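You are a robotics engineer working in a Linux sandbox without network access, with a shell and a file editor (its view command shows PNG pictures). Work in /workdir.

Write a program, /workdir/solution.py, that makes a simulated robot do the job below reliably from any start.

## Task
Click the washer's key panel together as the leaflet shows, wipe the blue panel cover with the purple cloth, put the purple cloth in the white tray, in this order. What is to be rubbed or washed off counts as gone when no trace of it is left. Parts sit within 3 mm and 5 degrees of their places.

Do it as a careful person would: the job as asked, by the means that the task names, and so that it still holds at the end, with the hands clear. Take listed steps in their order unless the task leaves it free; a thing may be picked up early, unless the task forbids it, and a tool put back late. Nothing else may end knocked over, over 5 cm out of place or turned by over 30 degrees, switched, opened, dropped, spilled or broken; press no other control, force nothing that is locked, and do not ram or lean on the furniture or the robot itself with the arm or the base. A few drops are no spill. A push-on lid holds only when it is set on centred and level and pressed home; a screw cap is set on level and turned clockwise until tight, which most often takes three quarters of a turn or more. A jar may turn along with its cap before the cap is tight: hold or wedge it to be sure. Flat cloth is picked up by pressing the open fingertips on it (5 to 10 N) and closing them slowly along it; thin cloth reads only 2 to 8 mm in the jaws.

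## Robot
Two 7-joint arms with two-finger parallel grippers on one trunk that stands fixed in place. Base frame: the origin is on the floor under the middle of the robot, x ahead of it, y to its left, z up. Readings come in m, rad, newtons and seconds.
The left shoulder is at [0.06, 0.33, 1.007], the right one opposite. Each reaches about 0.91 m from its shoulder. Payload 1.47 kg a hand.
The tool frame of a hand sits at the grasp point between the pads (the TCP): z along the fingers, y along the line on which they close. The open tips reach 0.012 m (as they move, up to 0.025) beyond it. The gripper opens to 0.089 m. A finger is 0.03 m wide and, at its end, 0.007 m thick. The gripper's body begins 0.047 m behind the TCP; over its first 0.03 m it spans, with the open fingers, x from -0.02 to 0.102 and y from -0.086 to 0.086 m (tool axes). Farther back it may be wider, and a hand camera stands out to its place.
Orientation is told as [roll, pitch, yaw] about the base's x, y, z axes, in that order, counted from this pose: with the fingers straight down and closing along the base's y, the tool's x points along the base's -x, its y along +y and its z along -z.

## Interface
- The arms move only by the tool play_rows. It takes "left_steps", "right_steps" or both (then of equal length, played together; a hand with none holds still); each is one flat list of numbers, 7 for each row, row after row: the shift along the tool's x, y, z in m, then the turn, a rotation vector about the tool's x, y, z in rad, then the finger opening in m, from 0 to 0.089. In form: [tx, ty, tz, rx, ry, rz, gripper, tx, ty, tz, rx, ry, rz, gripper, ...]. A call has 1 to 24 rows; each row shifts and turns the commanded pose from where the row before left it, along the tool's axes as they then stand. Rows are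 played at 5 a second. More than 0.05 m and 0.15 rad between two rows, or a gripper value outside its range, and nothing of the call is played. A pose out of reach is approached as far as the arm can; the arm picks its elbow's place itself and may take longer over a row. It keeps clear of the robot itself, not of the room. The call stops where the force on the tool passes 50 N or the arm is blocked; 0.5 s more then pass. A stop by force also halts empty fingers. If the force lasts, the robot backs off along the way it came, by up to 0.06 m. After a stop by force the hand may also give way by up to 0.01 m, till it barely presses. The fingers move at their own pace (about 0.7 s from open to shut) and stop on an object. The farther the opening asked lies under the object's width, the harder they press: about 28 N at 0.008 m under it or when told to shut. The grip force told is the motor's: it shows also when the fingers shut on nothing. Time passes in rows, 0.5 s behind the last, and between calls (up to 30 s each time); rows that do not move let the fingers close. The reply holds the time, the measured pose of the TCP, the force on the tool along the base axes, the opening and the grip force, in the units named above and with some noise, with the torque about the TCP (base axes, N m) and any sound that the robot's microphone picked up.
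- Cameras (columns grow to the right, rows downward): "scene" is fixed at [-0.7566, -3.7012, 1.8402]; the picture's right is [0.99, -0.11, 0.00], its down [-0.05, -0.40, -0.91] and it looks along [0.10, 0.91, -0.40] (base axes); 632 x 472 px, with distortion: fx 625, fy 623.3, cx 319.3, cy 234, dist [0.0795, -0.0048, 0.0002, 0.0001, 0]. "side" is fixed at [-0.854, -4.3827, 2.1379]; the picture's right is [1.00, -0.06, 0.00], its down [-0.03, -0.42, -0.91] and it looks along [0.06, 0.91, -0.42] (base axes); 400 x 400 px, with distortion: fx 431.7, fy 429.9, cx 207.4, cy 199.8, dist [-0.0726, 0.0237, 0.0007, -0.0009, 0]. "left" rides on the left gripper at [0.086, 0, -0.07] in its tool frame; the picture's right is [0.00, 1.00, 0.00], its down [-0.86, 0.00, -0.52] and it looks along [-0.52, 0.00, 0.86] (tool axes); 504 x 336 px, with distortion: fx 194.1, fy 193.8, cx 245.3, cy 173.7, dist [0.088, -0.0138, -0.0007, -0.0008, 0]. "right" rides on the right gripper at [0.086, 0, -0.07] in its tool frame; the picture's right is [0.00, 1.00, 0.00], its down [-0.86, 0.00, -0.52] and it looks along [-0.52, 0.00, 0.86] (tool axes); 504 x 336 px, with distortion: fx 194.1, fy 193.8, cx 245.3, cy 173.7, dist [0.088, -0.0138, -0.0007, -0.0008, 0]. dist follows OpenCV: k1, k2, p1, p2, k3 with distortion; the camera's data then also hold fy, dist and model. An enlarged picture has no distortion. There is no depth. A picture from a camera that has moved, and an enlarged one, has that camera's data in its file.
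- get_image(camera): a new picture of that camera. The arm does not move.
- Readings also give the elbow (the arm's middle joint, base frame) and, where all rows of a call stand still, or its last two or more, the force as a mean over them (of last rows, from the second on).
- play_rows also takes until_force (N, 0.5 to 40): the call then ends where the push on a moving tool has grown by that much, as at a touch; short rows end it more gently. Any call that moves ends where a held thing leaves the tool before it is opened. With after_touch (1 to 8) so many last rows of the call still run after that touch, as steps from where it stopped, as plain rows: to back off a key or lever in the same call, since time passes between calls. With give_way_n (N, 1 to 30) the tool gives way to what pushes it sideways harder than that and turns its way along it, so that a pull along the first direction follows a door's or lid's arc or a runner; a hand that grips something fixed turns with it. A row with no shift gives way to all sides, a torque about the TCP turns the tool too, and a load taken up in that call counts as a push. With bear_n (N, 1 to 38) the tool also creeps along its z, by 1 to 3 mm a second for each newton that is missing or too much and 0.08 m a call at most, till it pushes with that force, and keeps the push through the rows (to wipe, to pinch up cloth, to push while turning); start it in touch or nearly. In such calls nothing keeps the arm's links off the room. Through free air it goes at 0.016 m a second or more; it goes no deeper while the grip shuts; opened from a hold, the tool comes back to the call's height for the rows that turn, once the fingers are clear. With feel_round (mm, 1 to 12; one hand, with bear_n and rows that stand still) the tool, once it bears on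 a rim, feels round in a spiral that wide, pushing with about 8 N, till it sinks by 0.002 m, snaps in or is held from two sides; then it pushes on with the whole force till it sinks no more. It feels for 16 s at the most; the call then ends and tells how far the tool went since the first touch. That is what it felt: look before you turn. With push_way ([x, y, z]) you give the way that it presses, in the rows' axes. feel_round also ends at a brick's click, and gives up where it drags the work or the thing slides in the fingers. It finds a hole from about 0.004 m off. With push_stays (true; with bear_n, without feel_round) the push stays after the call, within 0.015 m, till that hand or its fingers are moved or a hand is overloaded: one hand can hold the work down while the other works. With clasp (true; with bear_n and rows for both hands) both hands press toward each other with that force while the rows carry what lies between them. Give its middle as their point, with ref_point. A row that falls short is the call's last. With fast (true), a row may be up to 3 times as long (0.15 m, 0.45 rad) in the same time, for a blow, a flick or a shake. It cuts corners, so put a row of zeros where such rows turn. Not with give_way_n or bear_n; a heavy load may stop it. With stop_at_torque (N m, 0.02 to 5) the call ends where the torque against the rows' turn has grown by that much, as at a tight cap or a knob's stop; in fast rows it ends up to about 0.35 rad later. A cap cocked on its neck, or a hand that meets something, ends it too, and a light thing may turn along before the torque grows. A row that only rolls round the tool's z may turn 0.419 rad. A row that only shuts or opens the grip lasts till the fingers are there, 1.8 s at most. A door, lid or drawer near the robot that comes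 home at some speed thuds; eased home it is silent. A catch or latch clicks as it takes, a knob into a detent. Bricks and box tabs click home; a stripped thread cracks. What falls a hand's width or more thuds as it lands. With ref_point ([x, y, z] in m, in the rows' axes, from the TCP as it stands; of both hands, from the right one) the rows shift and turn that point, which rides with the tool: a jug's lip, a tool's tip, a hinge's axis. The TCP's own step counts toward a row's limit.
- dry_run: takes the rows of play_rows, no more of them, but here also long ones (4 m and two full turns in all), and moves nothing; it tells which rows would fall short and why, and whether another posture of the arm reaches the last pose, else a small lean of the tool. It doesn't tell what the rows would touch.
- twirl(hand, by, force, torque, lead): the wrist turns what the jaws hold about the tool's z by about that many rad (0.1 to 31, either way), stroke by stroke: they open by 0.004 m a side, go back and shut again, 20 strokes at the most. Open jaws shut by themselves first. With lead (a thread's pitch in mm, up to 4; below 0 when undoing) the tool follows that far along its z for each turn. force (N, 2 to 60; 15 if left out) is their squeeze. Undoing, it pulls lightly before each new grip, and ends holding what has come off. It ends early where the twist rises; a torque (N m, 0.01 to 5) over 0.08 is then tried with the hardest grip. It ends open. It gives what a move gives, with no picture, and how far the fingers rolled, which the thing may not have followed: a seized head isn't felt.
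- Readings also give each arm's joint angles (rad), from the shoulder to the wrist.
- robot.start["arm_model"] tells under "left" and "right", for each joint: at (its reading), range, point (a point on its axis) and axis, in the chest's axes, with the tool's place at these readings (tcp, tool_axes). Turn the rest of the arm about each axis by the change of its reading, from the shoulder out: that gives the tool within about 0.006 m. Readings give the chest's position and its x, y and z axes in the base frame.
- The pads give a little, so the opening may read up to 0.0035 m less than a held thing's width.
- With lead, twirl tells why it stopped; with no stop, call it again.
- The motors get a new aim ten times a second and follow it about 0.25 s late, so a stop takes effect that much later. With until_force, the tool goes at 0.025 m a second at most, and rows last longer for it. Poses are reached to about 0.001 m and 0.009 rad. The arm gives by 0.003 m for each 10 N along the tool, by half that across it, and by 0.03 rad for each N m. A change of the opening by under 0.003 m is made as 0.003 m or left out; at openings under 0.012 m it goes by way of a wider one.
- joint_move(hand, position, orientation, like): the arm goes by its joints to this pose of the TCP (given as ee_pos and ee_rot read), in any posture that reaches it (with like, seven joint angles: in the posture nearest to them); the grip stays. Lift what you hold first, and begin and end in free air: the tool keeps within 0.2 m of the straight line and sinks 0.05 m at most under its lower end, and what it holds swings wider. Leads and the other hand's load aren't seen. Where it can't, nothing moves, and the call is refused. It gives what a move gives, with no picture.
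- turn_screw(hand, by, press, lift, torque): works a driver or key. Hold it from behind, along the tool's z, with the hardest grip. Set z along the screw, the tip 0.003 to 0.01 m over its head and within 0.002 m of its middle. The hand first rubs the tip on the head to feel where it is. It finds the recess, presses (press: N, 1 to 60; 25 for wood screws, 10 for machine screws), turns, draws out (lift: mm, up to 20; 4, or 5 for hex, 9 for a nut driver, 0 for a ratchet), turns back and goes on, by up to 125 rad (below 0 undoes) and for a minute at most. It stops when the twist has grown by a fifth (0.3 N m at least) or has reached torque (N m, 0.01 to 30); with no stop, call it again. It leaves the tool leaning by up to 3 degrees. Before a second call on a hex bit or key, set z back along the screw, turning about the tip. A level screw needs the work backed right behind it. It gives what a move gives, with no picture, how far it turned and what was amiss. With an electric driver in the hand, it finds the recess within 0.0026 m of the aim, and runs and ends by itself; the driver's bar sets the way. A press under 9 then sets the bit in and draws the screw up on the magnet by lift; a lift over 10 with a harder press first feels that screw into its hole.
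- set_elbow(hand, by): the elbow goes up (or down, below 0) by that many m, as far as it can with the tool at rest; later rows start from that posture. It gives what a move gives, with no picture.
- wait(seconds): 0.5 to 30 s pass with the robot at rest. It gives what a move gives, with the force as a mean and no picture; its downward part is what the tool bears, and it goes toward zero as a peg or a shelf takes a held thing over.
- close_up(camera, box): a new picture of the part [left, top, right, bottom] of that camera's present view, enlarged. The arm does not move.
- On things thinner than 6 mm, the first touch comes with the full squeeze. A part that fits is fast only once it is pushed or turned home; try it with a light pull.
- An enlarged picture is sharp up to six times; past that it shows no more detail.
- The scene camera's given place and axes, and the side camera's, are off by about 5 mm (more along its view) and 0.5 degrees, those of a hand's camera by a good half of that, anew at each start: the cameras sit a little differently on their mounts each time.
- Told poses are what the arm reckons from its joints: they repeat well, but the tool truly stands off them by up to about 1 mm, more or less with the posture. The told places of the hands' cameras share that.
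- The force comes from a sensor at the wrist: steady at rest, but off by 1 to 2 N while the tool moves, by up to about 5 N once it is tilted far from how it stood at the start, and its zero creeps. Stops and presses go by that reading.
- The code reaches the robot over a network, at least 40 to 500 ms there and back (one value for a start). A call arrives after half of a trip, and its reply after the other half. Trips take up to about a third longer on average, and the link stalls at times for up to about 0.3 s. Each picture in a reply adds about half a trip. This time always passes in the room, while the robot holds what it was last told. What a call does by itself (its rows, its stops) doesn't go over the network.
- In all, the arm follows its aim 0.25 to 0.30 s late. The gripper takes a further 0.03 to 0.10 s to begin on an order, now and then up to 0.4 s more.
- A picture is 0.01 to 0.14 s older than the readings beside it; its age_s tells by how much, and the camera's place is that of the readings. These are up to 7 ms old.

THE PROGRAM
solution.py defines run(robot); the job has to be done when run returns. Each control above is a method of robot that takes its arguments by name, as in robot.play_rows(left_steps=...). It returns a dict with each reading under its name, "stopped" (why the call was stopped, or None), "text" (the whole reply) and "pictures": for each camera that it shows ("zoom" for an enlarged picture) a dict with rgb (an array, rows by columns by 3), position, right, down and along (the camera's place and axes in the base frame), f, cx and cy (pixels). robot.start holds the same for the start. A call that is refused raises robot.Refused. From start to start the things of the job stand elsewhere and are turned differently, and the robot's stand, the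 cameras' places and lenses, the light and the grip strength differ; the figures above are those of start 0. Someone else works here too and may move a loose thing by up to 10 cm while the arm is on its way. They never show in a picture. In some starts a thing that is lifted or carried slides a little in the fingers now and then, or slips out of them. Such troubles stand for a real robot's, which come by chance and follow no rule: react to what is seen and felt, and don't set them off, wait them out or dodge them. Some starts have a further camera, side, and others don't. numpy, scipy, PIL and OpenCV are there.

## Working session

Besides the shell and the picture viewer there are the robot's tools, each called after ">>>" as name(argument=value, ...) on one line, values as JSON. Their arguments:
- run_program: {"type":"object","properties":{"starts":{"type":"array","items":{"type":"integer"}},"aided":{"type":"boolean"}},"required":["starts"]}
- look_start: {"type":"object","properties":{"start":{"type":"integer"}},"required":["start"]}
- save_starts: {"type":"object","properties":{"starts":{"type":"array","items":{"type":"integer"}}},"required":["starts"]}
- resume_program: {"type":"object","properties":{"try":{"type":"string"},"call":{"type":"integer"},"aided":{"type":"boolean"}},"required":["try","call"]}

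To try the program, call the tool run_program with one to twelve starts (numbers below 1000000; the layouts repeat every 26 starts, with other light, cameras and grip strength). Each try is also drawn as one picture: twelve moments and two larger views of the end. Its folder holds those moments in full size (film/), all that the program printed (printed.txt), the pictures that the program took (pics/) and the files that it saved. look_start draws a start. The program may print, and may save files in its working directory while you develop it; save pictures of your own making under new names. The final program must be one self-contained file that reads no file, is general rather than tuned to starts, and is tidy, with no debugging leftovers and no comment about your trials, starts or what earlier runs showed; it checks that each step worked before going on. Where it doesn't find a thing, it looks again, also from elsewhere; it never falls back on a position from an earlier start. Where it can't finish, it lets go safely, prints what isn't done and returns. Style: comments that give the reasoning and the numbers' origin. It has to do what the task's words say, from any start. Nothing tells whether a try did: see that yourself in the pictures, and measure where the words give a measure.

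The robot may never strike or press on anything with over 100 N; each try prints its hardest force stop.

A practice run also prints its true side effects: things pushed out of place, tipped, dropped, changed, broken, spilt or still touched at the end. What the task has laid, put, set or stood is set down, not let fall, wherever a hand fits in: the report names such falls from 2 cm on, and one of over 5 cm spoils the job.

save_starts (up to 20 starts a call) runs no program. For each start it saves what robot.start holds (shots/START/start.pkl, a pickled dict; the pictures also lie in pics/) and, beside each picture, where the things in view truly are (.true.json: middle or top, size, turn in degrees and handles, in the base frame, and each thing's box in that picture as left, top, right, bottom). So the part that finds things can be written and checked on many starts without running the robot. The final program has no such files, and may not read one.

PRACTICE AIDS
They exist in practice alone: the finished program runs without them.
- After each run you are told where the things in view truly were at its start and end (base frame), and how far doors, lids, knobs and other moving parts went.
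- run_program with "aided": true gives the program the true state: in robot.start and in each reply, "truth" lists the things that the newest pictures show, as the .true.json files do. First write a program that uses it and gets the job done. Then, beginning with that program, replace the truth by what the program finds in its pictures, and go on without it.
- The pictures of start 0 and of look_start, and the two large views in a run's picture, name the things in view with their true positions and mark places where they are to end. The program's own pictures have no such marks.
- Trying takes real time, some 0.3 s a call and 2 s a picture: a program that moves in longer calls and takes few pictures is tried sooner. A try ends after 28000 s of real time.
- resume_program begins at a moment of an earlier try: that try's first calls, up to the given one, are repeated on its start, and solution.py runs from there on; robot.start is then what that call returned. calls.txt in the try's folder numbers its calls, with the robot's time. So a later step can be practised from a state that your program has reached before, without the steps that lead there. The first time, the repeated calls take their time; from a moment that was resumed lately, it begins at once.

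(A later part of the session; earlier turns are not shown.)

```bash
cd /workdir; cat src/e_find.py
```

```text
# ---------------------------------------------------------------------------- finding the parts

# How far a pose may be off (mm along u, v, w; degrees about them).
LEVEL = (10, 10, 2, 0.2, 0.2, 3)
ANYHOW = (10, 10, 10, 4, 4, 4)
# Points of the table that a hand looks at from 0.32 m, one after the other, till it finds a
# thing. Each picture takes in about 0.75 m by 0.4 m; y counts outward on that hand's side.
SURVEYS = {"left": ((0.62, 0.08), (0.72, 0.26), (0.62, -0.1), (0.76, 0.05), (0.56, 0.28)),
           "right": ((0.63, 0.23), (0.66, 0.0), (0.75, 0.2), (0.6, 0.42), (0.56, -0.12))}


def survey(hand):
    for x, y in SURVEYS[hand.side]:
        hand.travel(hand.view_of(np.array([x, y * hand.outward, hand.table]), 0.32))
        shot = hand.look()[0]
        if not hand.tint.any():
            plan = Plan(shot, hand.table)
            hand.tint = shot.tint = np.median(plan.colours[plan.seen], 0)   # most of it is table
        yield shot


def on_digits(display, shot):
    """The display's dark patch takes in its side and its shadow: a line through the orange digits
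    places it better, and keeps the fit from taking one row of their strokes for the next."""
    for half_width in (17, 12):
        places = grid(np.arange(-50, 51), np.arange(-half_width, half_width + 1), 12)
        points = display.carry(places * MM)
        weight = (hue_like(shot.colours(points), 303, 14, 0.15) * shot.sees(points)).ravel()
        if weight.sum() < 100:   # the strokes cover some 450 square mm
            break
        u, v, _ = places.reshape(-1, 3).T
        slope, offset = np.polyfit(u, v, 1, w=np.sqrt(weight))
        display = display.moved(np.average(u, weights=weight), offset).turned(UP * slope)
    return display


def sight(part, shot, base, count=2):
    """Rough poses of a part that may lie flat at some height, best first."""
    places = Plan(shot, base + part.face * MM).matches(part, count + 2)
    poses = [pose.moved(w=-part.face) for score, pose in places if score > 0.3][:count]
    return [on_digits(pose, shot) for pose in poses] if part is DISPLAY else poses


def both_ways(pose):
    return pose, pose.turned(UP * np.pi)


def refine(part, start, shots, table):
    """Fit a part from a rough pose. A narrow thing is taken to lie level if that explains the
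    edges about as well, since its roll is the least certain."""
    fit = Fit(part.shapes, start, shots, ANYHOW, (8, 5, 3, 1.5, 0.8))
    if fit.share > 0.3 and fit.pose.slant < 15 * DEG:
        face = fit.pose.at(w=part.face)
        height = face[2] - part.face * MM
        start = Pose.flat(*face[:2], table if abs(height - table) < 5 * MM else height, fit.pose.yaw)
        level = Fit(part.shapes, start, shots, LEVEL, (3, 1.5, 0.8))
        if level.count > 0.94 * fit.count:
            level.pose = level.pose.levelled()
            return level
    return fit


def search(part, shots, table, best=None):
    """The best fit of a part anywhere in the pictures: on the table, on the jig, on the shell;
    level, else leaning to either side, or shifted by one key along its row."""
    for roll, shift in ((0, 0), (22, 0), (-22, 0), (0, 31), (0, -31)):
        for height in (0, 12, 24, 36):
            for rough in sight(part, shots[0], table + height * MM):
                for start in both_ways(rough.turned([roll * DEG, 0, 0], (0, 0, part.face)).moved(shift)):
                    fit = refine(part, start, shots, table)
                    if best is None or (fit.sure, fit.count) > (best.sure, best.count):
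                        best = fit
            if best and best.sure and not best.lost:
                return best
    return best


def find(hand, part, stance, guess=None):
    """Measure a part from close by: from stance(pose), and from 50 mm nearer the robot, since
    it takes two views to tell how high it lies and how it leans.

    If it is not where it was last seen, look round the table for it, and come close again.
    """
    def leads():
        if guess:
            yield guess
        for shot in survey(hand):
            fit = search(part, [shot], hand.table)
            if fit and fit.share > 0.4:
                yield fit.pose

    for lead in leads():
        for _ in range(3):
            views = [view for view in (stance(lead), hand.view_of(lead.t, 0.2)) if hand.spare_reach(view) > 0]
            if not views:
                break
            shots = []
            for back in (0.05, 0):
                hand.travel(views[0].shifted((-back, 0, 0)))
                shots = hand.look_at(part, lead) + shots
            fit = refine(part, lead, shots, hand.table)
            if fit.lost or fit.share < 0.72:
                fit = search(part, shots, hand.table, fit)
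            if fit.share < 0.4:
                break
            if fit.sure and fit.pose.near(lead, 12 * MM) and abs(wrap(fit.pose.yaw - lead.yaw)) < 8 * DEG:
                return fit.pose
            lead = fit.pose
    raise Trouble(f"the {part.name} is not to be found within the {hand.side} hand's reach")


def from_above(hand, part, distance):
    return lambda pose: hand.view_of(pose.at(w=part.size[2]), distance)


def calibrate(hand):
    """Find the camera's true place on the hand (it is told up to 8 mm wrong) and the table's
    height, from five views of the cover: its outline and six holes fix its pose well."""
    cover = next((fit.pose for shot in survey(hand) for fit in [search(COVER, [shot], hand.table)]
                  if fit and fit.share > 0.5), None)
    if not cover:
        raise Trouble("the blue cover is not to be seen")
    spot = 60 if hand.side == "left" else 130   # among the holes, toward this arm
    hand.mount, sightings = Pose(), []
    for heading, tilt in ((-80, 31), (-40, 1), (0, 21), (40, 1), (80, 31)):
        view = hand.view_of(cover.at(spot, 0, 14), 0.2, heading, tilt)
        if hand.spare_reach(view) > 0:
            hand.travel(view)
            shots = hand.look_at(COVER, cover)
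            fit = Fit(COVER.shapes, cover, shots, ANYHOW, (10, 6, 3, 1.5, 0.8))
            if fit.lost or not fit.sure:
                fit = Fit(COVER.shapes, search(COVER, shots, hand.table, fit).pose, shots, ANYHOW, (1.5, 0.8))
            if fit.sure:
                sightings.append((shots[0].told, fit))
                cover = fit.pose
    if len(sightings) < 4:
        raise Trouble("the cover was not seen from enough sides")
    mount, cover, miss = camera_mount(sightings)
    if miss > 5:
        raise Trouble("the views of the cover do not agree")
    hand.mount, hand.table = mount, cover.t[2]


def find_in_hand(hand, shapes, grip, shots, reaches):
    """Correct how the held part sits. Between the pads it can only slide, or turn about the line
    on which they close; if it is not where it was, those ways are tried."""
    across = np.abs(grip.R[:, 1]).round()
    along = np.cross(across, UP)
    slack = np.r_[4 - 3 * across, 1.2 + 2 * across]
    expected, best = hand.holding(), None
    changes = [(a, b, c) for a in (0, -4, 4, -9, 9) for b in (0, -3, -7, 3) for c in (0, -4, 4)]
    for tip, drop, slide in sorted(changes, key=norm):
        start = expected.turned(across * tip * DEG, grip.point).moved(*(drop * UP + slide * along))
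        fit = Fit(shapes, start, shots, slack, reaches, grip.point)
        if best is None or fit.share > best.share:
            best = fit
        if best.sure and best.share > 0.68:
            break
    if not best.sure:
        raise Trouble(f"the {hand.part.name} is not seen in the fingers as it should be")
    hand.held = hand.pose.inverse() @ best.pose


def other_end(cap):
    return cap.turned([np.pi, 0, 0], CAP_MIDDLE)


def shows_socket(shot, cap):
    """Whether the end that should be the dome has the socket: a spot 5.5 mm across that is darker
    than what lies round it on nearly all sides. A socket scores over 0.4, a dome under 0.1."""
    steps = np.arange(-5, 5.1, 0.5)
    centres = grid(steps, steps, 0).reshape(-1, 1, 3) * MM

    def ring(diameter):   # in the cap's brightest colour, where glare matters least
        light, red, blue = np.moveaxis(shot.colours(cap.carry(centres + circle(0, 0, diameter, 20))), -1, 0)
        return light - (red + blue) / 3 + np.maximum(np.maximum(red, blue), 0)

    return np.percentile(ring(9) - ring(4), 20, axis=1).max() > 0.22


def look_at_end(hand, cap):
    """Look at an end of a lying cap from 140 mm beyond it, with the cap in the upper half of the
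    picture, where no finger hides it. Returns the cap with that end up, and the picture."""
    ways = []
    for end in (cap, other_end(cap)):
        eye = end.at(w=160) + 0.19 * UP
        for heading, tilt in product((0, 45, -45, 90, -90), (31, 16, 46, 1)):
            R = attitude(heading * DEG, tilt * DEG)
            view = Pose(R, eye - R @ CAMERA.t)
            right, down, ahead = (view @ CAMERA).place_of(end.t)
            if abs(right) < 0.9 * ahead and -0.65 * ahead < down < 0.05 * ahead:
                ways.append((end, view))
    end, view = max(ways, key=lambda way: hand.ease(way[1]))
    hand.travel(view)
    shot = hand.look_at(CAP, end)[1]
    return Fit(CAP.shapes[:1], end, [shot], (0.3, 3, 3, 8, 1, 0.05), (4, 2, 1.2, 0.6), CAP_MIDDLE).pose, shot


def measure_cap(hand, part, lead):
    """The pose of a cap that stands or lies near a lead, and the picture round it; or None.

    From above a lying cap is a square: it takes two views to tell which way it lies, and how high.
    """
    views = [CAP_GRIP.stance(Pose.flat(*lead.t, heading * DEG)) for heading in range(0, -91, -15)]
    view = max(views + [hand.view_of(lead.at(w=10), 0.19)], key=hand.ease)
    if hand.spare_reach(view) < 0:
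        return None
    shots = []
    for back in (0.06, 0):
        hand.travel(view.shifted(-back * unit(view.R[:, 0] * [1, 1, 0])))
        wide, shot = hand.look_at(part, lead)
        shots.append(shot)
    fits = []
    for height in (0, 12, -12):   # the jig's ledge is 12 mm high
        for start in sorted(sight(part, shot, lead.t[2] + height * MM), key=lambda cap: norm(cap.t - lead.t))[:1]:
            lying = [start.turned(UP * yaw * DEG).turned([0, np.pi / 2, 0], CAP_MIDDLE) for yaw in range(0, 360, 30)]
            fits += [Fit(part.shapes[:1], pose, shots, slack, (4, 2, 1.2, 0.6), CAP_MIDDLE) for pose, slack in
                     [(start, (5, 5, 2, 0.05, 0.05, 0.05))] + [(pose, (2, 5, 5, 20, 3, 0.05)) for pose in lying]]
        if any(fit.share > 0.85 for fit in fits):
            break
    fit = max(fits, key=lambda fit: fit.closeness, default=None)
    if not fit or fit.share < 0.6:
        return None
    cap = fit.pose
    if cap.slant > 45 * DEG:
        cap, shot = look_at_end(hand, cap)
    return other_end(cap) if shows_socket(shot, cap) else cap, wide


def find_cloth(hand, guess=None):
    """A plan from above the cloth, and for each cell how far it lies inside the cloth."""
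    def purple(shot):
        plan = Plan(shot, hand.table + 0.01)
        mask = ((CLOTH.colour(plan.colours) > 0.5) & plan.seen).astype(np.uint8)
        _, labels, stats, _ = cv2.connectedComponentsWithStats(cv2.morphologyEx(mask, cv2.MORPH_CLOSE, disc(5)))
        areas = stats[:, cv2.CC_STAT_AREA] * (np.arange(len(stats)) > 0)
        mask = (labels == np.argmax(areas)) & (areas.max() > 300)   # crumpled, it still covers 1000 cells
        return plan, cv2.distanceTransform(mask.astype(np.uint8), cv2.DIST_L2, 5) * plan.CELL

    def leads():
        if guess is not None:
            yield guess
        for shot in survey(hand):
            plan, depth = purple(shot)
            if depth.any():
                yield plan.points[depth > 0].mean(0)

    for lead in leads():
        hand.travel(hand.view_of(np.minimum(lead, (0.88, WORKSPACE - 0.11, 1)), 0.27))
        plan, depth = purple(hand.look()[0])
        if depth.any():
            return plan, depth
    raise Trouble("the purple cloth is not to be found")


def smudges_on(cover, shot):
    """(u, v) of the light smudges between the cover's end and its lettering; None if hidden.

    A smudge is some 5 mm across, hardly coloured, and 0.5 to 0.8 lighter than what lies round it.
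    The digits are orange, reflections are broader, and the window's rim is narrower.
    """
    places = grid(np.arange(-186, -48, 0.5), np.arange(-16, 22, 0.5), 14)
    points = cover.carry(places * MM)
    colours = shot.colours(points)
    if ((CLOTH.colour(colours) > 0.5) | ~shot.sees(points)).mean() > 0.02:
        return None
    light, red, blue = np.moveaxis(colours, -1, 0)
    grey = (light - 0.9 * np.maximum(abs(red - blue) - 0.1, 0)).astype(np.float32)
    small, broad = (cv2.morphologyEx(grey, cv2.MORPH_OPEN, disc(size)) for size in (5, 23))
    return places[small - broad > 0.2][:, :2]
```

```bash
cd /workdir; sed -n 1,290p src/f_job.py
```

```text
# ------------------------------------------------------------------------------------ the job

TRIES = 12   # for each step

# Heights of the undersides when home: w of the shell, of the board, of the shell, of the cover.
BOARD_SEAT, DISPLAY_SEAT, COVER_SEAT, CAP_SEAT = 8.5, 2, 13.5, 3


def lower_into_seat(hand, grip, shapes, hover, entered, reaches=(5, 3, 1.5, 0.8)):
    """Line the held part up at the hover pose and lower it till it is `entered` mm under it.

    The fits have about 0.6 mm of play. A part that stops short stands on a rim or a pin: it is
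    rubbed round till it drops in, and else lifted and lined up anew.
    """
    part = hand.part
    ends = np.array([(-0.5, 0, 0), (0.5, 0, 0)]) * part.size[0] * MM

    def sunk():
        return -hover.place_of(hand.holding().t)[2]

    for _ in range(3):
        for looks in range(4):
            find_in_hand(hand, shapes, grip, hand.look_at(part, hand.holding()), reaches)
            off = hand.holding().carry(ends) - hover.carry(ends)
            if looks == 3 or norm(off[:, :2], axis=1).max() < 0.7 * MM and abs(off[:, 2]).max() < 1.5 * MM:
                break
            if norm(turn_of(hand.tool_for(hover).R.T @ (hover.R @ grip.R))) > 8 * DEG:
                raise Trouble(f"the {part.name} has turned in the fingers")
            hand.nudge(hand.tool_for(hover))
        hand.touch((entered + 8) * MM)
        if sunk() < entered:
            hand.wiggle(2 * MM, 0.5 * DEG)
            hand.touch((entered + 8 - sunk()) * MM)
        if sunk() >= entered:
            return hand.release(grip.release)
        hand.rise(sunk() * MM, 0.004)
    raise Trouble(f"the {part.name} does not go into its seat")


def carry(hand, *goals):
    """Lift the held part straight to the height of the first goal, and take it through them."""
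    tools = [hand.tool_for(goal) for goal in goals]
    hand.move(hand.aim.shifted(UP * max(tools[0].t[2] - hand.aim.t[2], 0.012)), *tools, step=0.02)


class Room:
    """How much bare table there is round a point, from one picture."""

    def __init__(self, shot, height, *ignored):
        self.plan = Plan(shot, height)
        self.clear = self.plan.room(*ignored)

    @staticmethod
    def round(hand, point):
        hand.travel(hand.view_of(np.array([*point[:2], hand.table]), 0.3))
        return Room(hand.look()[0], hand.table)

    def at(self, points, enough):
        """Up to 1 if all points are `enough` away from anything; below 0, the share that are blocked."""
        clear = self.clear[self.plan.cells(points)]
        return min(clear.min() / enough, 1) - (clear == 0).mean()

    def under(self, pose, half_length, half_width):
        u, v = np.meshgrid(np.linspace(-1, 1, 15) * half_length, np.linspace(-1, 1, 9) * half_width)
        return self.at(pose.carry(np.column_stack([u.ravel(), v.ravel(), 0 * u.ravel()]) * MM), 0.012)

    def for_fingers(self, tool, opening):
        """Only what of the fingers comes lower than a cap's top counts."""
        points = tool.carry(np.array([(x, side * (opening / 2 + y), tip_reach(opening) - z)
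                                      for x in np.linspace(-0.015, 0.015, 7) for y in (0.002, 0.007)
                                      for z in (0, 0.01, 0.02) for side in (1, -1)]))
        low = points[:, 2] < self.plan.points[0, 0, 2] + 0.012
        return self.at(points[low], 0.004) if low.any() else 1


def slide_clear(hand, part, pose):
    """Slide a long part 30 mm: off what it leans on, else toward the side with more room."""
    room = Room.round(hand, pose.t)
    level = pose.levelled()

    def merit(side):
        beside = level.moved(v=side * (part.size[1] / 2 + 25))
        downhill = -side * pose.R[2, 1] if pose.slant > 8 * DEG else 0
        return downhill, room.under(beside, part.size[0] / 2, 15) - 3 * beside.t[0]   # nearer is better

    way = max((1, -1), key=merit) * 0.03 * level.R[:, 1]
    hand.drag(pose.at(*part.top), attitude(0, 30 * DEG), 0, way)
    hand.rise(0.02)


def rests_in(pose, seat, proud, angle):
    """Whether a part is in its seat, at most so many mm too high and degrees askew."""
    u, v, w = seat.place_of(pose.t)
    return np.hypot(u, v) < 2.5 and -3 < w < proud and pose.near(seat, 1, angle * DEG)


class Job:
    def __init__(self, robot):
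        self.robot = robot
        self.left, self.right = Hand(robot, "left"), Hand(robot, "right")
        self.left.other, self.right.other = self.right, self.left
        self.shell = self.board = self.display = self.cover = self.tray = None   # as last seen
        self.missed = None   # where the fingers have just failed to take a part
        self.mishaps = 0     # in the present step

    def insist(self, step, *args):
        """Do a step. Each one begins by looking, so after a mishap it can simply start over."""
        for self.mishaps in range(TRIES):
            try:
                return step(*args)
            except (Trouble, self.robot.Refused) as trouble:
                print(f"  {trouble}")
                for hand in (self.left, self.right):
                    hand.withdraw()
        raise Trouble(f"{TRIES} tries have failed")

    def prepare(self):
        for hand in (self.left, self.right):
            hand.face_forward()
        for hand in (self.left, self.right):
            self.insist(calibrate, hand)

    def pick_up(self, hand, pose, grip):
        """Take a long part. If the fingers cannot get round it where it lies, slide it clear."""
        ways = [way for way in (pose, pose.levelled()) if hand.spare_reach(grip.tool(way)) > -3 * MM]
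        if not ways or self.missed and pose.near(self.missed, 0.015):
            self.missed = None
            slide_clear(hand, grip.part, pose)
            raise Trouble(f"the {grip.part.name} had to be slid clear first")
        self.missed = pose
        hand.take(ways[0], grip)
        self.missed = None

    def measure_shell(self):
        """The shell has a millimetre of play in its jig, so it is measured anew for each part."""
        hand, stance = self.left, from_above(self.left, SHELL, 0.18)
        if not self.shell:
            self.shell = find(hand, SHELL, stance).levelled()
            return
        hand.travel(stance(self.shell))
        fit = Fit(SHELL.shapes, self.shell, hand.look_at(SHELL, self.shell), LEVEL, (3, 1.5, 0.8))
        if fit.sure:   # else a part lies on it
            self.shell = fit.pose.levelled()

    # ---- the board

    def fit_board(self):
        hand = self.left
        self.measure_shell()
        seat = self.shell.moved(w=BOARD_SEAT)
        board = find(hand, BOARD, BOARD_GRIP.stance)
        if not rests_in(board, seat, 2.5, 1.5):
            self.pick_up(hand, board, BOARD_GRIP)
            hover = self.shell.moved(w=28)   # 4 mm over the rim
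            carry(hand, hover.moved(w=5), hover)
            lower_into_seat(hand, BOARD_GRIP, BOARD_BUT_RELAY, hover, 15)   # on the pins it has sunk 7
            board = find(hand, BOARD, BOARD_GRIP.stance, seat)
            if not rests_in(board, seat, 2.5, 1.5):
                raise Trouble("the board does not lie down on its pins")
        self.board = board.levelled()

    # ---- the display

    def for_left_hand(self, display):
        """Whether the left hand can take the display, or at least slide it within the jig."""
        if not display:
            return False
        u, v, _ = self.shell.place_of(display.t)
        return u < 0 and abs(v) < 60 or self.left.spare_reach(DISPLAY_GRIP.stance(display)) > 0

    def hand_over_display(self):
        """Only the left hand reaches the header: the right one lays the display where both reach."""
        hand = self.right
        room = Room.round(hand, self.shell.at(100, -140))
        self.display = display = find(hand, DISPLAY, from_above(hand, DISPLAY, 0.17), self.display)
        if self.for_left_hand(display):
            return
        # Far out, the hand has to tilt and point away from the shoulder. It may then come down
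        # askew, with the jaws wider: closing, they turn the light display straight.
        ways = [(display.turned(UP * skew * DEG), Grip(DISPLAY, heading, tilt, (-6 * np.cos(heading * DEG), 0, 2),
                                                       45 + abs(skew)), abs(skew) + abs(tilt - 8) / 2)
                for heading in (180, 0) for skew in (0, -15, 15, -30, 30, -42, 42) for tilt in (0, 10, 20, 32, 45)]
        pose, grip, _ = max(ways, key=lambda way: (min(hand.spare_reach(way[1].tool(way[0])), 0.008), -way[2]))

        def merit(spot):
            free = room.under(spot, 55, 32)
            left = min(self.left.spare_reach(DISPLAY_GRIP.stance(spot)), 0.015)
            return (min(hand.spare_reach(grip.tool(spot)), 0.012), min(free, 0),
                    100 * left + free - 2 * norm(spot.t - self.shell.t) - abs(spot.yaw - self.shell.yaw))

        spot = max((Pose.flat(x, y, hand.table, self.shell.yaw + swing * DEG) for x in np.arange(0.55, 0.73, 0.01)
                    for y in np.arange(-0.3, 0.06, 0.02) for swing in (0, -12, 12, 25)), key=merit)
        hand.travel(hand.lifted(grip.tool(pose), 0.09), grip.opening)
        self.pick_up(hand, pose, grip)
        corner = np.minimum([spot.t[0], display.t[1]], self.shell.at(260, -90)[:2])   # round the shell's end
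        carry(hand, Pose.flat(*corner, hand.table + 0.03, spot.yaw), spot.moved(w=30), spot.moved(w=10))
        hand.set_down(grip.release)
        self.display = spot

    def measure_header(self):
        """Where the display belongs. The board has some play, so it is measured round its header."""
        hand = self.left
        hand.travel(DISPLAY_GRIP.stance(self.board.moved(HEADER - 30, 0, 8)))
        shots = hand.look(self.board.carry(rectangle(HEADER, 0, 130, 60, 8)))
        board = Fit(BOARD.shapes, self.board, shots, LEVEL, (3, 1.5, 0.8))
        if board.sure:   # else the display lies on it
            self.board = board.pose.levelled()
        return self.board.moved(HEADER, 0, DISPLAY_SEAT)

    def see_display(self):
        guess, self.display = self.display, None   # if this hand does not find it, the other looks next
        self.display = find(self.left, DISPLAY, DISPLAY_GRIP.stance, guess)
        return self.display

    def fit_display(self):
        hand = self.left
        for _ in range(3):   # from far out it may take two moves
            if not self.for_left_hand(self.display):
                self.hand_over_display()
        seat = self.measure_header()
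        u, v, w = seat.place_of(self.see_display().at(w=12))
        if abs(u) > 60 or abs(v) > 18 or w > 24 or abs(wrap(self.display.yaw - seat.yaw)) > 20 * DEG:
            self.pick_up(hand, self.display, DISPLAY_GRIP)
            hover, self.display = seat.moved(w=17), seat   # 3 mm over the shell's rim
            carry(hand, hover.moved(w=5), hover)
            lower_into_seat(hand, DISPLAY_GRIP, DIGITS, hover, 12.8)   # 11 on the header, 14 to 15 over it
            hand.rise(0.0065, 0.002)
            hand.jaws(DISPLAY_GRIP.opening)   # just over the rim, in case it still clings to the pads
            self.see_display()
        top, R = seat.at(*DISPLAY.top), seat.R @ DISPLAY_GRIP.R
        if not (rests_in(self.display, seat, 4, 4) and hand.press_home(top, R, (8, 14, 18, 22, 26))):   # up to 22 N
            # In the shell there is no room for the fingers beside it. Draw it across the header
            # till that drops into its socket; 2 mm more make up for the arm's give.
            way = (seat.t - self.display.t) * [1, 1, 0]
            hand.drag(self.display.at(*DISPLAY.top), seat.R @ attitude(90 * DEG, 30 * DEG), 0.05,
                      way + 2 * MM * unit(way), wrap(seat.yaw - self.display.yaw))
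            hand.wiggle(2 * MM, DEG)
            hand.rise(0.02)
            raise Trouble("the display lay beside its header and had to be slid on")
        if not rests_in(self.see_display(), seat, 3, 4):
            raise Trouble("the display is not seen on its header")

    # ---- the cover

    def fit_cover(self):
        hand = self.left
        self.measure_shell()
        seat = self.shell.moved(w=COVER_SEAT)
        self.cover = find(hand, COVER, COVER_GRIP.stance, self.cover)
        if not rests_in(self.cover, seat, 5, 1.5):
            self.pick_up(hand, self.cover, COVER_GRIP)
            hover = self.shell.moved(w=29)   # the display stands about level with the rim, at 24
            carry(hand, hover.moved(w=5), hover)
            self.cover = seat
            lower_into_seat(hand, COVER_GRIP, COVER.shapes, hover, 10)
        if not hand.press_home(seat.at(*COVER.top), seat.R @ COVER_GRIP.R, (8, 15, 19, 23, 27, 31)):   # takes up to 24 N
            raise Trouble("the cover does not snap on")
        self.cover = find(hand, COVER, COVER_GRIP.stance, seat)
        if not rests_in(self.cover, seat, 2.5, 1):
            raise Trouble("the cover does not sit on the shell")

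    # ---- the caps

    def measure_cover(self, shots, hole):
        """Fit the cover by its outline and the holes that are still empty."""
        shapes = COVER.shapes[:1] + COVER.shapes[1 + hole:]
        fit = Fit(shapes, self.cover, shots, (3, 3, 1, 0.2, 0.2, 0.3), (4, 2, 1.2, 0.8))
        if fit.share < 0.5:
            raise Trouble("the cover is not seen on the shell")
        self.cover = fit.pose.levelled()

    def caps_in_holes(self, hole):
        """For each hole, whether a cap of the right colour stands in it; and the wide picture.
        Round a cap's top the colour scores 0.8 or more, in an empty hole 0.2 or less."""
        hand = self.right
        hand.travel(hand.view_of(self.cover.at(90, 0, 14), 0.2))
        shots = hand.look_at(COVER, self.cover)
        self.measure_cover(shots, hole)
        rings = [self.cover.carry(circle(u, 0, 15, CAP_SEAT + 19))[None] for u in KEYS]
        return [part.colour(shots[1].colours(ring)).mean() > 0.6 for part, ring in zip(CAPS, rings)], shots[0]

    def cap_leads(self, hole, overview):
        """Places where a loose cap may be. After a mishap it may have fallen on or near the panel."""
        hand, part, top = self.right, CAPS[hole], self.cover.at(w=14)[2]
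        if self.mishaps:
            for lead in sight(part, overview, top, 8):
                u, v, _ = self.cover.place_of(lead.t)
                if -10 < u < 190 and abs(v) < 30 and all(np.hypot(u - key, v) > 13 for key in KEYS[:hole]):
```

```bash
cd /workdir; sed -n 290,500p src/f_job.py; cat dev/debug.py dev/stress.py dev/plan1.py dev/resume.py dev/edit.py
```

```text
                if -10 < u < 190 and abs(v) < 30 and all(np.hypot(u - key, v) > 13 for key in KEYS[:hole]):
                    yield lead
        for shot in chain([overview] if self.mishaps else [], survey(hand)):
            for lead in sight(part, shot, hand.table, 10):
                ray = lead.at(w=part.face) - shot.pose.t
                u, v, _ = self.cover.place_of(shot.pose.t + ray * (top + 0.008 - shot.pose.t[2]) / ray[2])
                if (abs(u) > 190 or abs(v) > 28) and lead.t[0] < 0.9:   # not the panel, nor the leaflet
                    yield lead

    def move_cap(self, cap, room):
        """One move toward a cap that stands upright in the open.

        A cap that lies is first laid across the robot's view. There the hand, facing left, can
        tilt from -18 to 60 degrees without the wrist flipping, and so rolls it by nearly a quarter
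        turn; let go, it settles the rest of the way. One that is upside down is rolled twice.
        """
        hand, middle, dome = self.right, cap.at(w=10), cap.R[:, 2]
        lying = abs(dome[2]) < 0.7
        axis = np.arctan2(dome[1], dome[0]) / DEG if lying else 0
        ways = []
        for swing in range(0, 360, 90 if lying else 30):
            heading = wrap((axis + swing) * DEG) / DEG
            last = 0 if lying and swing % 180 else 90   # taken by its ends, it is laid down facing ahead
            tilts = [(15, 15), (35, 35)]
            if last == 90 and abs(heading - 90) < 35 and abs(self.cover.place_of(middle)[1]) > 125:
                tilts += [(-18, 60), (60, -18)]
            for first, second in tilts:
                # The lowest edge goes to the table, and the pads reach 4 mm past the cap's middle.
                grip = Grip(CAP, 0, first, ((4 - 10 * np.cos(first * DEG)) / np.sin(first * DEG), 0, 0), 32)
                pose = Pose.flat(*middle - 0.01 * UP, heading * DEG)
                roll = np.array([0, first - second, 0]) * DEG
                gain = (turn(roll) @ pose.R.T @ dome - dome)[2]
                merit = (min(hand.spare_reach(grip.tool(pose)), 0), min(room.for_fingers(grip.tool(pose), 0.032), 0.4),
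                         round(gain, 1), min(hand.wrist_bend(grip.tool(pose)), 0.25), last, -abs(heading - 45))
                ways.append((merit, pose, grip, last, roll))
        ways.sort(key=lambda way: way[0], reverse=True)
        _, pose, grip, last, roll = ways[1 if self.missed and cap.near(self.missed, 0.02) else 0]
        room = Room.round(hand, self.cover.at(70, -170))
        spot = max((Pose.flat(*self.cover.at(u, v)[:2], hand.table, last * DEG)
                    for v in (-165, -180, -150, -195) for u in (70, 50, 90, 30, 110, 10)),
                   key=lambda spot: room.under(spot, 30, 30)).turned(roll, CAP_MIDDLE)
        hand.travel(hand.lifted(grip.tool(pose), 0.09), grip.opening)
        self.missed = cap
        hand.take(pose, grip)
        self.missed = None
        high = spot.shifted(0.055 * UP)   # over the panel
        carry(hand, high, spot.shifted(0.01 * UP))
        hand.set_down(grip.opening)
        return Pose.flat(*spot.at(w=10)[:2], hand.table)

    def take_cap(self, hole, overview):
        hand, part = self.right, CAPS[hole]
        for lead in self.cap_leads(hole, overview):
            for _ in range(5):
                found = measure_cap(hand, part, lead)
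                if not found:
                    break
                cap, shot = found
                room = Room(shot, hand.table + 0.01, cap.at(w=10), 0.018)

                def merit(way):
                    tool = CAP_GRIP.tool(way)
                    return (min(hand.spare_reach(tool), 0), room.for_fingers(tool, CAP_GRIP.opening),
                            min(hand.wrist_bend(tool), 0.25), -abs(way.yaw))

                way = max((Pose.flat(*cap.t, heading * DEG) for heading in range(-105, 91, 15)), key=merit)
                if cap.slant < 10 * DEG and min(merit(way)[:2]) >= 0 and not (self.missed and cap.near(self.missed, 0.01)):
                    self.missed = cap
                    hand.take(way, CAP_GRIP)
                    self.missed = None
                    return
                print(f"  the {part.name} has to be set upright in the open first")
                lead = self.move_cap(cap, room)
        raise Trouble(f"no loose {part.name} is to be found")

    def insert_cap(self, hole):
        hand, u = self.right, KEYS[hole]
        # Straight in from the front, 8 mm over the cover, so it passes no fitted cap.
        carry(hand, Pose.flat(*self.cover.at(u, -85, 22)), Pose.flat(*self.cover.at(u, 0, 23)))
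        shots = hand.look_at(CAP, hand.holding(), self.cover.carry(rectangle(u + 15, 0, 140, 70, 14)))
        self.measure_cover(shots[::2], hole)
        find_in_hand(hand, CAP.shapes, CAP_GRIP, shots[1:2], (2, 1.2, 0.6))
        hover = Pose.flat(*self.cover.at(u, 0, 17))
        hand.move(hand.tool_for(hover), step=0.006)

        def sunk():
            return hover.t[2] - hand.holding().t[2]

        # The fingertips are 1 mm over the cover after 10.5 mm; on the hole's rim it stops after 3.
        if hand.touch(10.5 * MM, step=0.0015) and sunk() < 6 * MM:
            hand.wiggle(2.5 * MM)
            hand.touch(10.5 * MM - sunk(), step=0.0015)
        if sunk() < 6 * MM:
            raise Trouble("the cap does not go into its hole")
        hand.release(CAP_GRIP.release)
        hand.rise(0.022, 0.006)

    def fit_cap(self, hole):
        filled, overview = self.caps_in_holes(hole)
        if not filled[hole]:
            self.take_cap(hole, overview)
            self.insert_cap(hole)
        top = self.cover.at(KEYS[hole], 0, CAP_SEAT + 19)
        if not self.right.press_home(top, CAP_GRIP.R, (5, 9, 13, 17, 21, 25)):   # takes 8 to 12 N
            raise Trouble(f"the {CAPS[hole].name} does not snap")

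    def check_caps(self):
        if not all(self.caps_in_holes(len(KEYS))[0]):
            raise Trouble("not all caps are seen in their holes")

    # ---- the cloth

    def take_cloth(self):
        """Pinch the cloth up near its middle, with both fingertips well on it and on one level."""
        hand = self.left
        plan, depth = find_cloth(hand)
        middle = plan.points[depth > 0].mean(0)
        tips = np.array([(u, v, 0) for u in (-15, 15) for v in (-33, 0, 33)]) * MM

        def merit(way):
            place, tilt = way
            u, v, _ = self.cover.place_of(place.carry(tips)).T
            on_cover, off_jig = (abs(v) < 26) & (abs(u + 97) < 90), (abs(v) > 55) | (abs(u) > 220)
            return (min(hand.spare_reach(fingers_at(place.t, attitude(place.yaw, tilt), 0)), 0.01),
                    on_cover.all() or off_jig.all(),
                    min(depth[plan.cells(place.carry(tips))].min(), 0.025) - 0.3 * norm(place.t - middle) - 0.01 * tilt)

        place, tilt = max(((Pose.flat(*middle + (x, y, 0), heading * DEG), tilt * DEG)
                           for x in np.arange(-3, 4) * 0.015 for y in np.arange(-3, 4) * 0.015
                           for heading in range(-90, 76, 15) for tilt in (0, 15, 30, 45)), key=merit)
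        hand.travel(fingers_at(place.t + 0.05 * UP, attitude(place.yaw, tilt), 0.06), 0.06)
        hand.pinch()

    def smudges(self):
        """Look at the window past the hanging cloth, and tell where (u, v) it is not clean."""
        hand = self.left
        for u, v in ((HEADER, -85), (HEADER - 90, 0), (HEADER, -120)):
            hand.travel(hand.view_of(self.cover.at(u, v, 14), 0.21, self.cover.yaw / DEG, 26))
            shots = hand.look(self.cover.carry(rectangle(HEADER, 0, 190, 70, 14)))
            fit = Fit(COVER.shapes[:1], self.cover, shots, (2, 2, 1, 0.2, 0.2, 0.3), (3, 1.5, 0.8))
            found = smudges_on(fit.pose, shots[1])
            if found is not None:
                return found
        raise Trouble("the cover's window is hidden")

    def wipe(self):
        """Rub along the window's end of the cover. The cloth cleans a band of over 30 mm in two
        or three strokes; three lanes of four strokes leave a good margin for faint traces."""
        hand = self.left
        if not hand.part:
            self.take_cloth()
        R = attitude(self.cover.yaw + 25 * DEG, 25 * DEG)   # along the cover as nearly as the arm reaches

        def over(u, v, w):
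            return fingers_at(self.cover.at(u, v, w), R, hand.gap)

        for newtons in (6, 8, 10, 10):
            hand.move(over(HEADER, 0, 110), over(HEADER, 0, 40), step=0.02)
            zero = hand.force
            if not hand.touch(0.03):
                raise Trouble("the cloth does not meet the cover")
            hand.play(hand.still(2))
            for v in (0, 0, 13, 13, -11, -11):
                hand.bear(newtons, np.r_[hand.force[:2], zero[2]])   # anew, as the cloth flattens
                stroke = [Pose(R, [*over(u, v, 0).t[:2], hand.aim.t[2]]) for u in (-170, -40, HEADER)]
                hand.play(hand.rows(*stroke, step=0.015))
            hand.rise(0.1, 0.02)
            if not len(self.smudges()):
                return
        print("Not done: something light still shows on the cover after four rounds of wiping.")

    def stow_cloth(self):
        """Let the cloth's ends touch down in the tray, and lay the rest over toward the middle."""
        hand = self.left
        if not hand.part:
            self.take_cloth()
        tray = find(hand, TRAY, lambda pose: hand.view_of(pose.t - (0.02, 0.07, 0), 0.3), self.tray)
        self.tray = tray = Pose.flat(*tray.t, wrap(2 * tray.yaw) / 2)
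        ways = [[fingers_at(tray.at(u, v + aside, w), attitude(0, tilt * DEG), hand.gap)
                 for v, w in ((28, 135), (28, 90), (-22, 35), (-22, 4))]
                for aside in (0, -12) for u in (-5, -25, -45) for tilt in (30, 40, 50)]
        way = max(ways, key=lambda way: min(0.005, *map(hand.spare_reach, way)))
        hand.move(*way[:3], step=0.015)
        if not hand.touch(0.04, 2):
            raise Trouble("the cloth does not meet the tray's floor")
        hand.release(0.045)
        hand.rise(0.08)
        plan, depth = find_cloth(hand, tray.t)
        fit = Fit(TRAY.shapes, tray, [plan.shot], LEVEL)
        if not fit.sure or (np.abs(fit.pose.place_of(plan.points[depth > 0])[:, :2]) > np.array(TRAY.size[:2]) / 2).any():
            raise Trouble("the cloth is not all in the tray")
        hand.park()


def run(robot):
    job = Job(robot)
    steps = [("the board on its pins", job.fit_board), ("the display on its header", job.fit_display),
             ("the cover on the shell", job.fit_cover)]
    steps += [(f"the {cap.name} in hole {hole + 1}", job.fit_cap, hole) for hole, cap in enumerate(CAPS)]
    steps += [("the check of the caps", job.check_caps), ("the cover wiped", job.wipe),
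              ("the cloth in the tray", job.stow_cloth)]
    try:
        job.prepare()
        while steps:
            job.insist(*steps[0][1:])
            print("Done:", steps.pop(0)[0])
    except (Trouble, robot.Refused) as trouble:
        print(f"Giving up: {trouble}. Not done: {', '.join(step[0] for step in steps)}.")


# ======================= development wrapper (not part of the final program) =======================
import pickle, sys, os, builtins, traceback
np.set_printoptions(suppress=True, linewidth=200, precision=2)
_LOG = open('log.txt', 'w'); _STATE = dict(t=0, n=0, pic=0, truth=[], calls=0)
def log(*a): print(f"{_STATE['calls']:4d} {_STATE['t']:6.1f}", *a, file=_LOG, flush=True) if False else builtins.print(f"{_STATE['calls']:4d} {_STATE['t']:6.1f}", *a, file=_LOG, flush=True)
def print(*a): builtins.print(f"[{_STATE['t']:.0f}]", *a); log('#####', *a)
def show(p): return f"{(p.t*1000).round(1)} {np.degrees(Rotation.from_matrix(p.R).as_euler('xyz')).round(1)}"
def _caller(skip=('play', 'send', '_send', 'move', '_play', '_fit', '_look', 'look_at', '<genexpr>', '<listcomp>', 'wrapped')):
    f = sys._getframe(2); names = []
    while f and len(names) < 2:
        if f.f_code.co_name not in skip: names.append(f.f_code.co_name)
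        f = f.f_back
    return '<'.join(names)
_read0 = Hand.read
def _read(self, r):
    _read0(self, r); _STATE['t'] = r['time']; self.reply = r
    if r.get('truth'): _STATE['truth'] = r['truth']
Hand.read = _read
_play0 = Hand.send
def _play(self, rows, **k):
    who = _caller()
    try: return _play0(self, rows, **k)
    finally:
        notes = [(l[:17] if 'as much as' in l else l[:260]) for l in self.reply['text'].split('\n') if not l.startswith(('left_', 'right_', 'chest', 'time', 'head pan')) and 'joints allow' not in l]
        a = np.degrees(angles_of(self.pose.R)).round(1)
        log(f"{self.side[0].upper()} {who} n={len(rows)} p={(self.pose.t*1000).round(1)} a={a} d={((self.pose.t-self.aim.t)*1000).round(1)} gap={self.gap*1000:.1f} F={self.force} q={np.array(self.reply[self.side+'_joint angles']).round(1)} e={self.reply[self.side+'_elbow'][1]:.2f}", *notes)
Hand.send = _play
_look0 = Hand.look
os.makedirs('shots', exist_ok=True)
def _look(self, *regions):
    shots = _look0(self, *regions); _STATE['pic'] += 1
    for s in shots: s.number = _STATE['pic']
    pickle.dump(dict(pics=[s.picture for s in shots], gap=self.gap, mount=(self.mount.R, self.mount.t), tint=self.tint, table=self.table, side=self.side, who=_caller(),
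                     tool=(self.pose.R, self.pose.t), held=(self.held.R, self.held.t), part=self.part and self.part.name), open(f"shots/{_STATE['pic']:03d}.pkl", 'wb'))
    log(f"PIC {_STATE['pic']} {self.side} {_caller()}", [s.rgb.shape[:2] for s in shots[1:]])
    return shots
Hand.look = _look
_shot0 = Shot.__init__
def _shot(self, picture, *a): _shot0(self, picture, *a); self.picture = picture
Shot.__init__ = _shot
_fit0 = Fit.__init__
def _fit(self, shapes, start, shots, *a, **k):
    _fit0(self, shapes, start, shots, *a, **k)
    name = next((p.name for p in (SHELL, BOARD, DISPLAY, COVER, CAP, TRAY) if p.shapes is shapes), 'other').split()[-1]
    log(f"   fit {name} {_caller()} {show(self.pose)} moved {show(start.inverse() @ self.pose)} share {self.share:.2f} lost {self.lost} n {self.count}")
Fit.__init__ = _fit
_mount0 = camera_mount
def camera_mount(s):
    m, c, miss = _mount0(s); log('MOUNT', show(m), 'cover', show(c), 'miss', round(miss, 2), len(s)); return m, c, miss
class _Enough(Exception): pass
class _Counted:
    def __init__(s, robot): s._r = robot
    def __getattr__(s, n):
        v = getattr(s._r, n)
        if n in ('start', 'Refused') or not callable(v): return v
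        def wrapped(**k):
            _STATE['calls'] += 1
            if _STATE['calls'] > _STATE.get('limit', 650): raise _Enough()
            return v(**k)
        return wrapped
_insist0 = Job.insist
def _insist(self, step, *a):
    r = _insist0(self, step, *a)
    pickle.dump({k: (lambda v: ('pose', v.R, v.t) if isinstance(v, Pose) else v)(v) for k, v in
                 {**{k: v for k, v in self.__dict__.items() if not isinstance(v, Hand) and k != 'robot'},
                  **{f'{h.side}.{k}': getattr(h, k) for h in (self.left, self.right) for k in ('mount', 'tint', 'table', 'opening')}}.items()}, open(f"state_{_STATE['calls']}.pkl", 'wb'))
    return r
Job.insist = _insist
_run0 = run
def run(robot):
    try: _run0(_Counted(robot))
    except _Enough: print('CUT OFF by the development wrapper')

# ---- staged drops (development only): open the fingers at a random row of a carrying move
import random as _random
_PLAN = {}
_send1 = Hand.send
def _send(self, rows, **k):
    key = self.part and (self.part.name.split()[-1] + ('R' if self.part is DISPLAY and self.side == 'right' else ''))
    if key and not k and not (key == 'cloth' and max(self.aim.t[2], (self.aim @ Pose(t=np.sum(rows, 0)[:3])).t[2]) < self.table + 0.088 and self.aim.t[1] < 0.28):
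        _STATE.setdefault('rows', {}).setdefault(key, 0)
        moving = [i for i, r in enumerate(rows) if norm(r[:3]) > 1e-4]
        for i in moving:
            _STATE['rows'][key] += 1
            if _STATE['rows'][key] in _PLAN.get(key, ()):
                _send1(self, rows[:i + 1])
                _send1(self, [[0, 0, 0, 0, 0, 0, min(self.gap + (0.03 if key == 'cloth' else 0.007), 0.089)]] * 4)
                print('STAGED DROP', key, _STATE['rows'][key], show(self.pose))
                _send1(self, [[0, 0, 0, 0, 0, 0, 0]] * 4)
                self.stopped = 'the held thing left the tool'
                return
    _send1(self, rows, **k)
Hand.send = _send
_insist1 = Job.insist
def _insist2(self, step, *a):
    r = _insist1(self, step, *a)
    log('ROWS', _STATE.get('rows')); return r
Job.insist = _insist2
def run(robot):
    rng = _random.Random(str(robot.start['left_ee_pos']))
    _PLAN.update(PLAN(rng)); print('plan', _PLAN); _STATE['limit'] = LIMIT
    try: _run0(_Counted(robot))
    except _Enough: print('CUT OFF by the development wrapper')
LIMIT = 950
def PLAN(rng):
    return dict(board=[rng.randint(3, 12)], displayR=[rng.randint(3, 24)], display=[rng.randint(3, 13)], cover=[rng.randint(3, 15)],
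                cap=[rng.randint(3, 60), rng.randint(61, 125)], cloth=[rng.randint(2, 80)])

# ---- resuming (development only)
def restore(robot, path):
    robot = _Counted(robot)
    robot._r.start.setdefault('stopped', None)
    job = Job(robot)
    for k, v in pickle.load(open('/workdir/runs/' + path, 'rb')).items():
        v = Pose(v[1], v[2]) if isinstance(v, tuple) and v and isinstance(v[0], str) and v[0] == 'pose' else v
        o = job
        if '.' in k: side, k = k.split('.'); o = getattr(job, side)
        if k != 'robot': setattr(o, k, v)
    return job
def truth(word):
    return [(t.get('centre'), t.get('yaw'), t.get('tilt')) for t in _STATE['truth'] if word in t.get('name', '')]
def sub(p, *pairs):
    p = '/workdir/src/' + p + '.py'; s = open(p).read()
    for a, b in pairs:
        assert s.count(a) == 1, (p, s.count(a), a)
        s = s.replace(a, b)
    open(p, 'w').write(s)
def between(p, a, b, new):
    p = '/workdir/src/' + p + '.py'; s = open(p).read()
    i = s.index(a); j = s.index(b, i) if b else len(s)
    open(p, 'w').write(s[:i] + new + s[j:])
```

```bash
cd /workdir; for s in 56 59 64; do echo "== $s"; cat runs/035_start$s/printed.txt | cut -c1-170 | head -40; ls runs/035_start$s/state_*; done
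```

```text
== 56
[0] plan {'board': [3], 'displayR': [24], 'display': [3], 'cover': [10], 'cap': [11, 69], 'cloth': [66]}
[104] STAGED DROP board 3 [664.8  85.1 815.6] [179.9 -14.9  -1.5]
[106]   the green circuit board slipped out of the fingers
[144] Done: the board on its pins
[214] STAGED DROP displayR 24 [668.9  44.2 801.6] [-179.9   -9.9   89.9]
[215]   the black display slipped out of the fingers
[330] STAGED DROP display 3 [668.8  42.4 817.8] [179.7 -20.  -90.8]
[332]   the black display slipped out of the fingers
[462] Done: the display on its header
[494] STAGED DROP cover 10 [721.6  79.7 813.4] [179.9 -29.9 -90.1]
[496]   the blue cover slipped out of the fingers
[586]   the fingers met something on the way to the blue cover
[631]   the blue cover had to be slid clear first
[648]   the fingers met something on the way to the blue cover
[696]   the blue cover had to be slid clear first
[713]   the fingers met something on the way to the blue cover
[758]   the blue cover had to be slid clear first
[775]   the fingers met something on the way to the blue cover
[819]   the blue cover had to be slid clear first
[836]   the fingers met something on the way to the blue cover
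[880]   the blue cover had to be slid clear first
[898]   the fingers met something on the way to the blue cover
[900] Giving up: 12 tries have failed. Not done: the cover on the shell, the silver cap in hole 1, the silver cap in hole 2, the silver cap in hole 3, the silver cap in h
runs/035_start56/state_20.pkl
runs/035_start56/state_208.pkl
runs/035_start56/state_39.pkl
runs/035_start56/state_90.pkl
== 59
[0] plan {'board': [8], 'displayR': [10], 'display': [13], 'cover': [11], 'cap': [53, 88], 'cloth': [31]}
[118] STAGED DROP board 8 [756.5  71.4 816.1] [-179.8  -14.9    0. ]
[120]   the green circuit board slipped out of the fingers
[139] Done: the board on its pins
[186] STAGED DROP displayR 10 [ 670.1 -213.3  800.9] [-179.9  -10.1   90.1]
[188]   the black display slipped out of the fingers
[280]   the fingers met something on the way to the black display
[335]   the black display had to be slid clear first
[420]   the fingers met something on the way to the black display
[474]   the black display had to be slid clear first
[689]   the black display is not to be found within the right hand's reach
[778] STAGED DROP display 13 [760.  153.2 820.6] [-178.2  -21.2  -92.1]
[781]   the black display slipped out of the fingers
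[816]   the display lay beside its header and had to be slid on
[858] Done: the display on its header
[892] STAGED DROP cover 11 [739.8  78.2 812.3] [179.8 -29.9 -89.2]
[894]   the blue cover slipped out of the fingers
[961]   the fingers met something on the way to the blue cover
[1015]   the blue cover had to be slid clear first
[1036]   the fingers met something on the way to the blue cover
[1086]   the blue cover had to be slid clear first
[1106]   the fingers met something on the way to the blue cover
[1156]   the blue cover had to be slid clear first
[1176]   the fingers met something on the way to the blue cover
[1230]   the blue cover had to be slid clear first
[1251]   the fingers met something on the way to the blue cover
[1301]   the blue cover had to be slid clear first
[1321]   the fingers met something on the way to the blue cover
[1324] Giving up: 12 tries have failed. Not done: the cover on the shell, the silver cap in hole 1, the silver cap in hole 2, the silver cap in hole 3, the silver cap in 
runs/035_start59/state_20.pkl
runs/035_start59/state_334.pkl
runs/035_start59/state_39.pkl
runs/035_start59/state_75.pkl
== 64
[0] plan {'board': [11], 'displayR': [4], 'display': [4], 'cover': [12], 'cap': [18, 62], 'cloth': [78]}
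[97] STAGED DROP board 11 [754.   73.2 815.1] [-179.9  -14.9    0.1]
[99]   the green circuit board slipped out of the fingers
[136] Done: the board on its pins
[175] STAGED DROP displayR 4 [ 747.5 -293.4  800. ] [180.   -9.9 -67.8]
[177]   the black display slipped out of the fingers
[286] STAGED DROP display 4 [673.2  56.9 818.9] [179.8 -20.1 -90.3]
[288]   the black display slipped out of the fingers
[383] Done: the display on its header
[412] STAGED DROP cover 12 [741.1  88.2 812.9] [179.9 -30.  -89.5]
[414]   the blue cover slipped out of the fingers
[503]   the fingers met something on the way to the blue cover
[545]   the blue cover had to be slid clear first
[562]   the fingers met something on the way to the blue cover
[608]   the blue cover had to be slid clear first
[623]   the fingers met something on the way to the blue cover
[665]   the blue cover had to be slid clear first
[681]   the fingers met something on the way to the blue cover
[724]   the blue cover had to be slid clear first
[740]   the fingers met something on the way to the blue cover
[781]   the blue cover had to be slid clear first
[796]   the fingers met something on the way to the blue cover
[799] Giving up: 12 tries have failed. Not done: the cover on the shell, the silver cap in hole 1, the silver cap in hole 2, the silver cap in hole 3, the silver cap in h
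runs/035_start64/state_20.pkl
runs/035_start64/state_213.pkl
runs/035_start64/state_39.pkl
runs/035_start64/state_92.pkl
```

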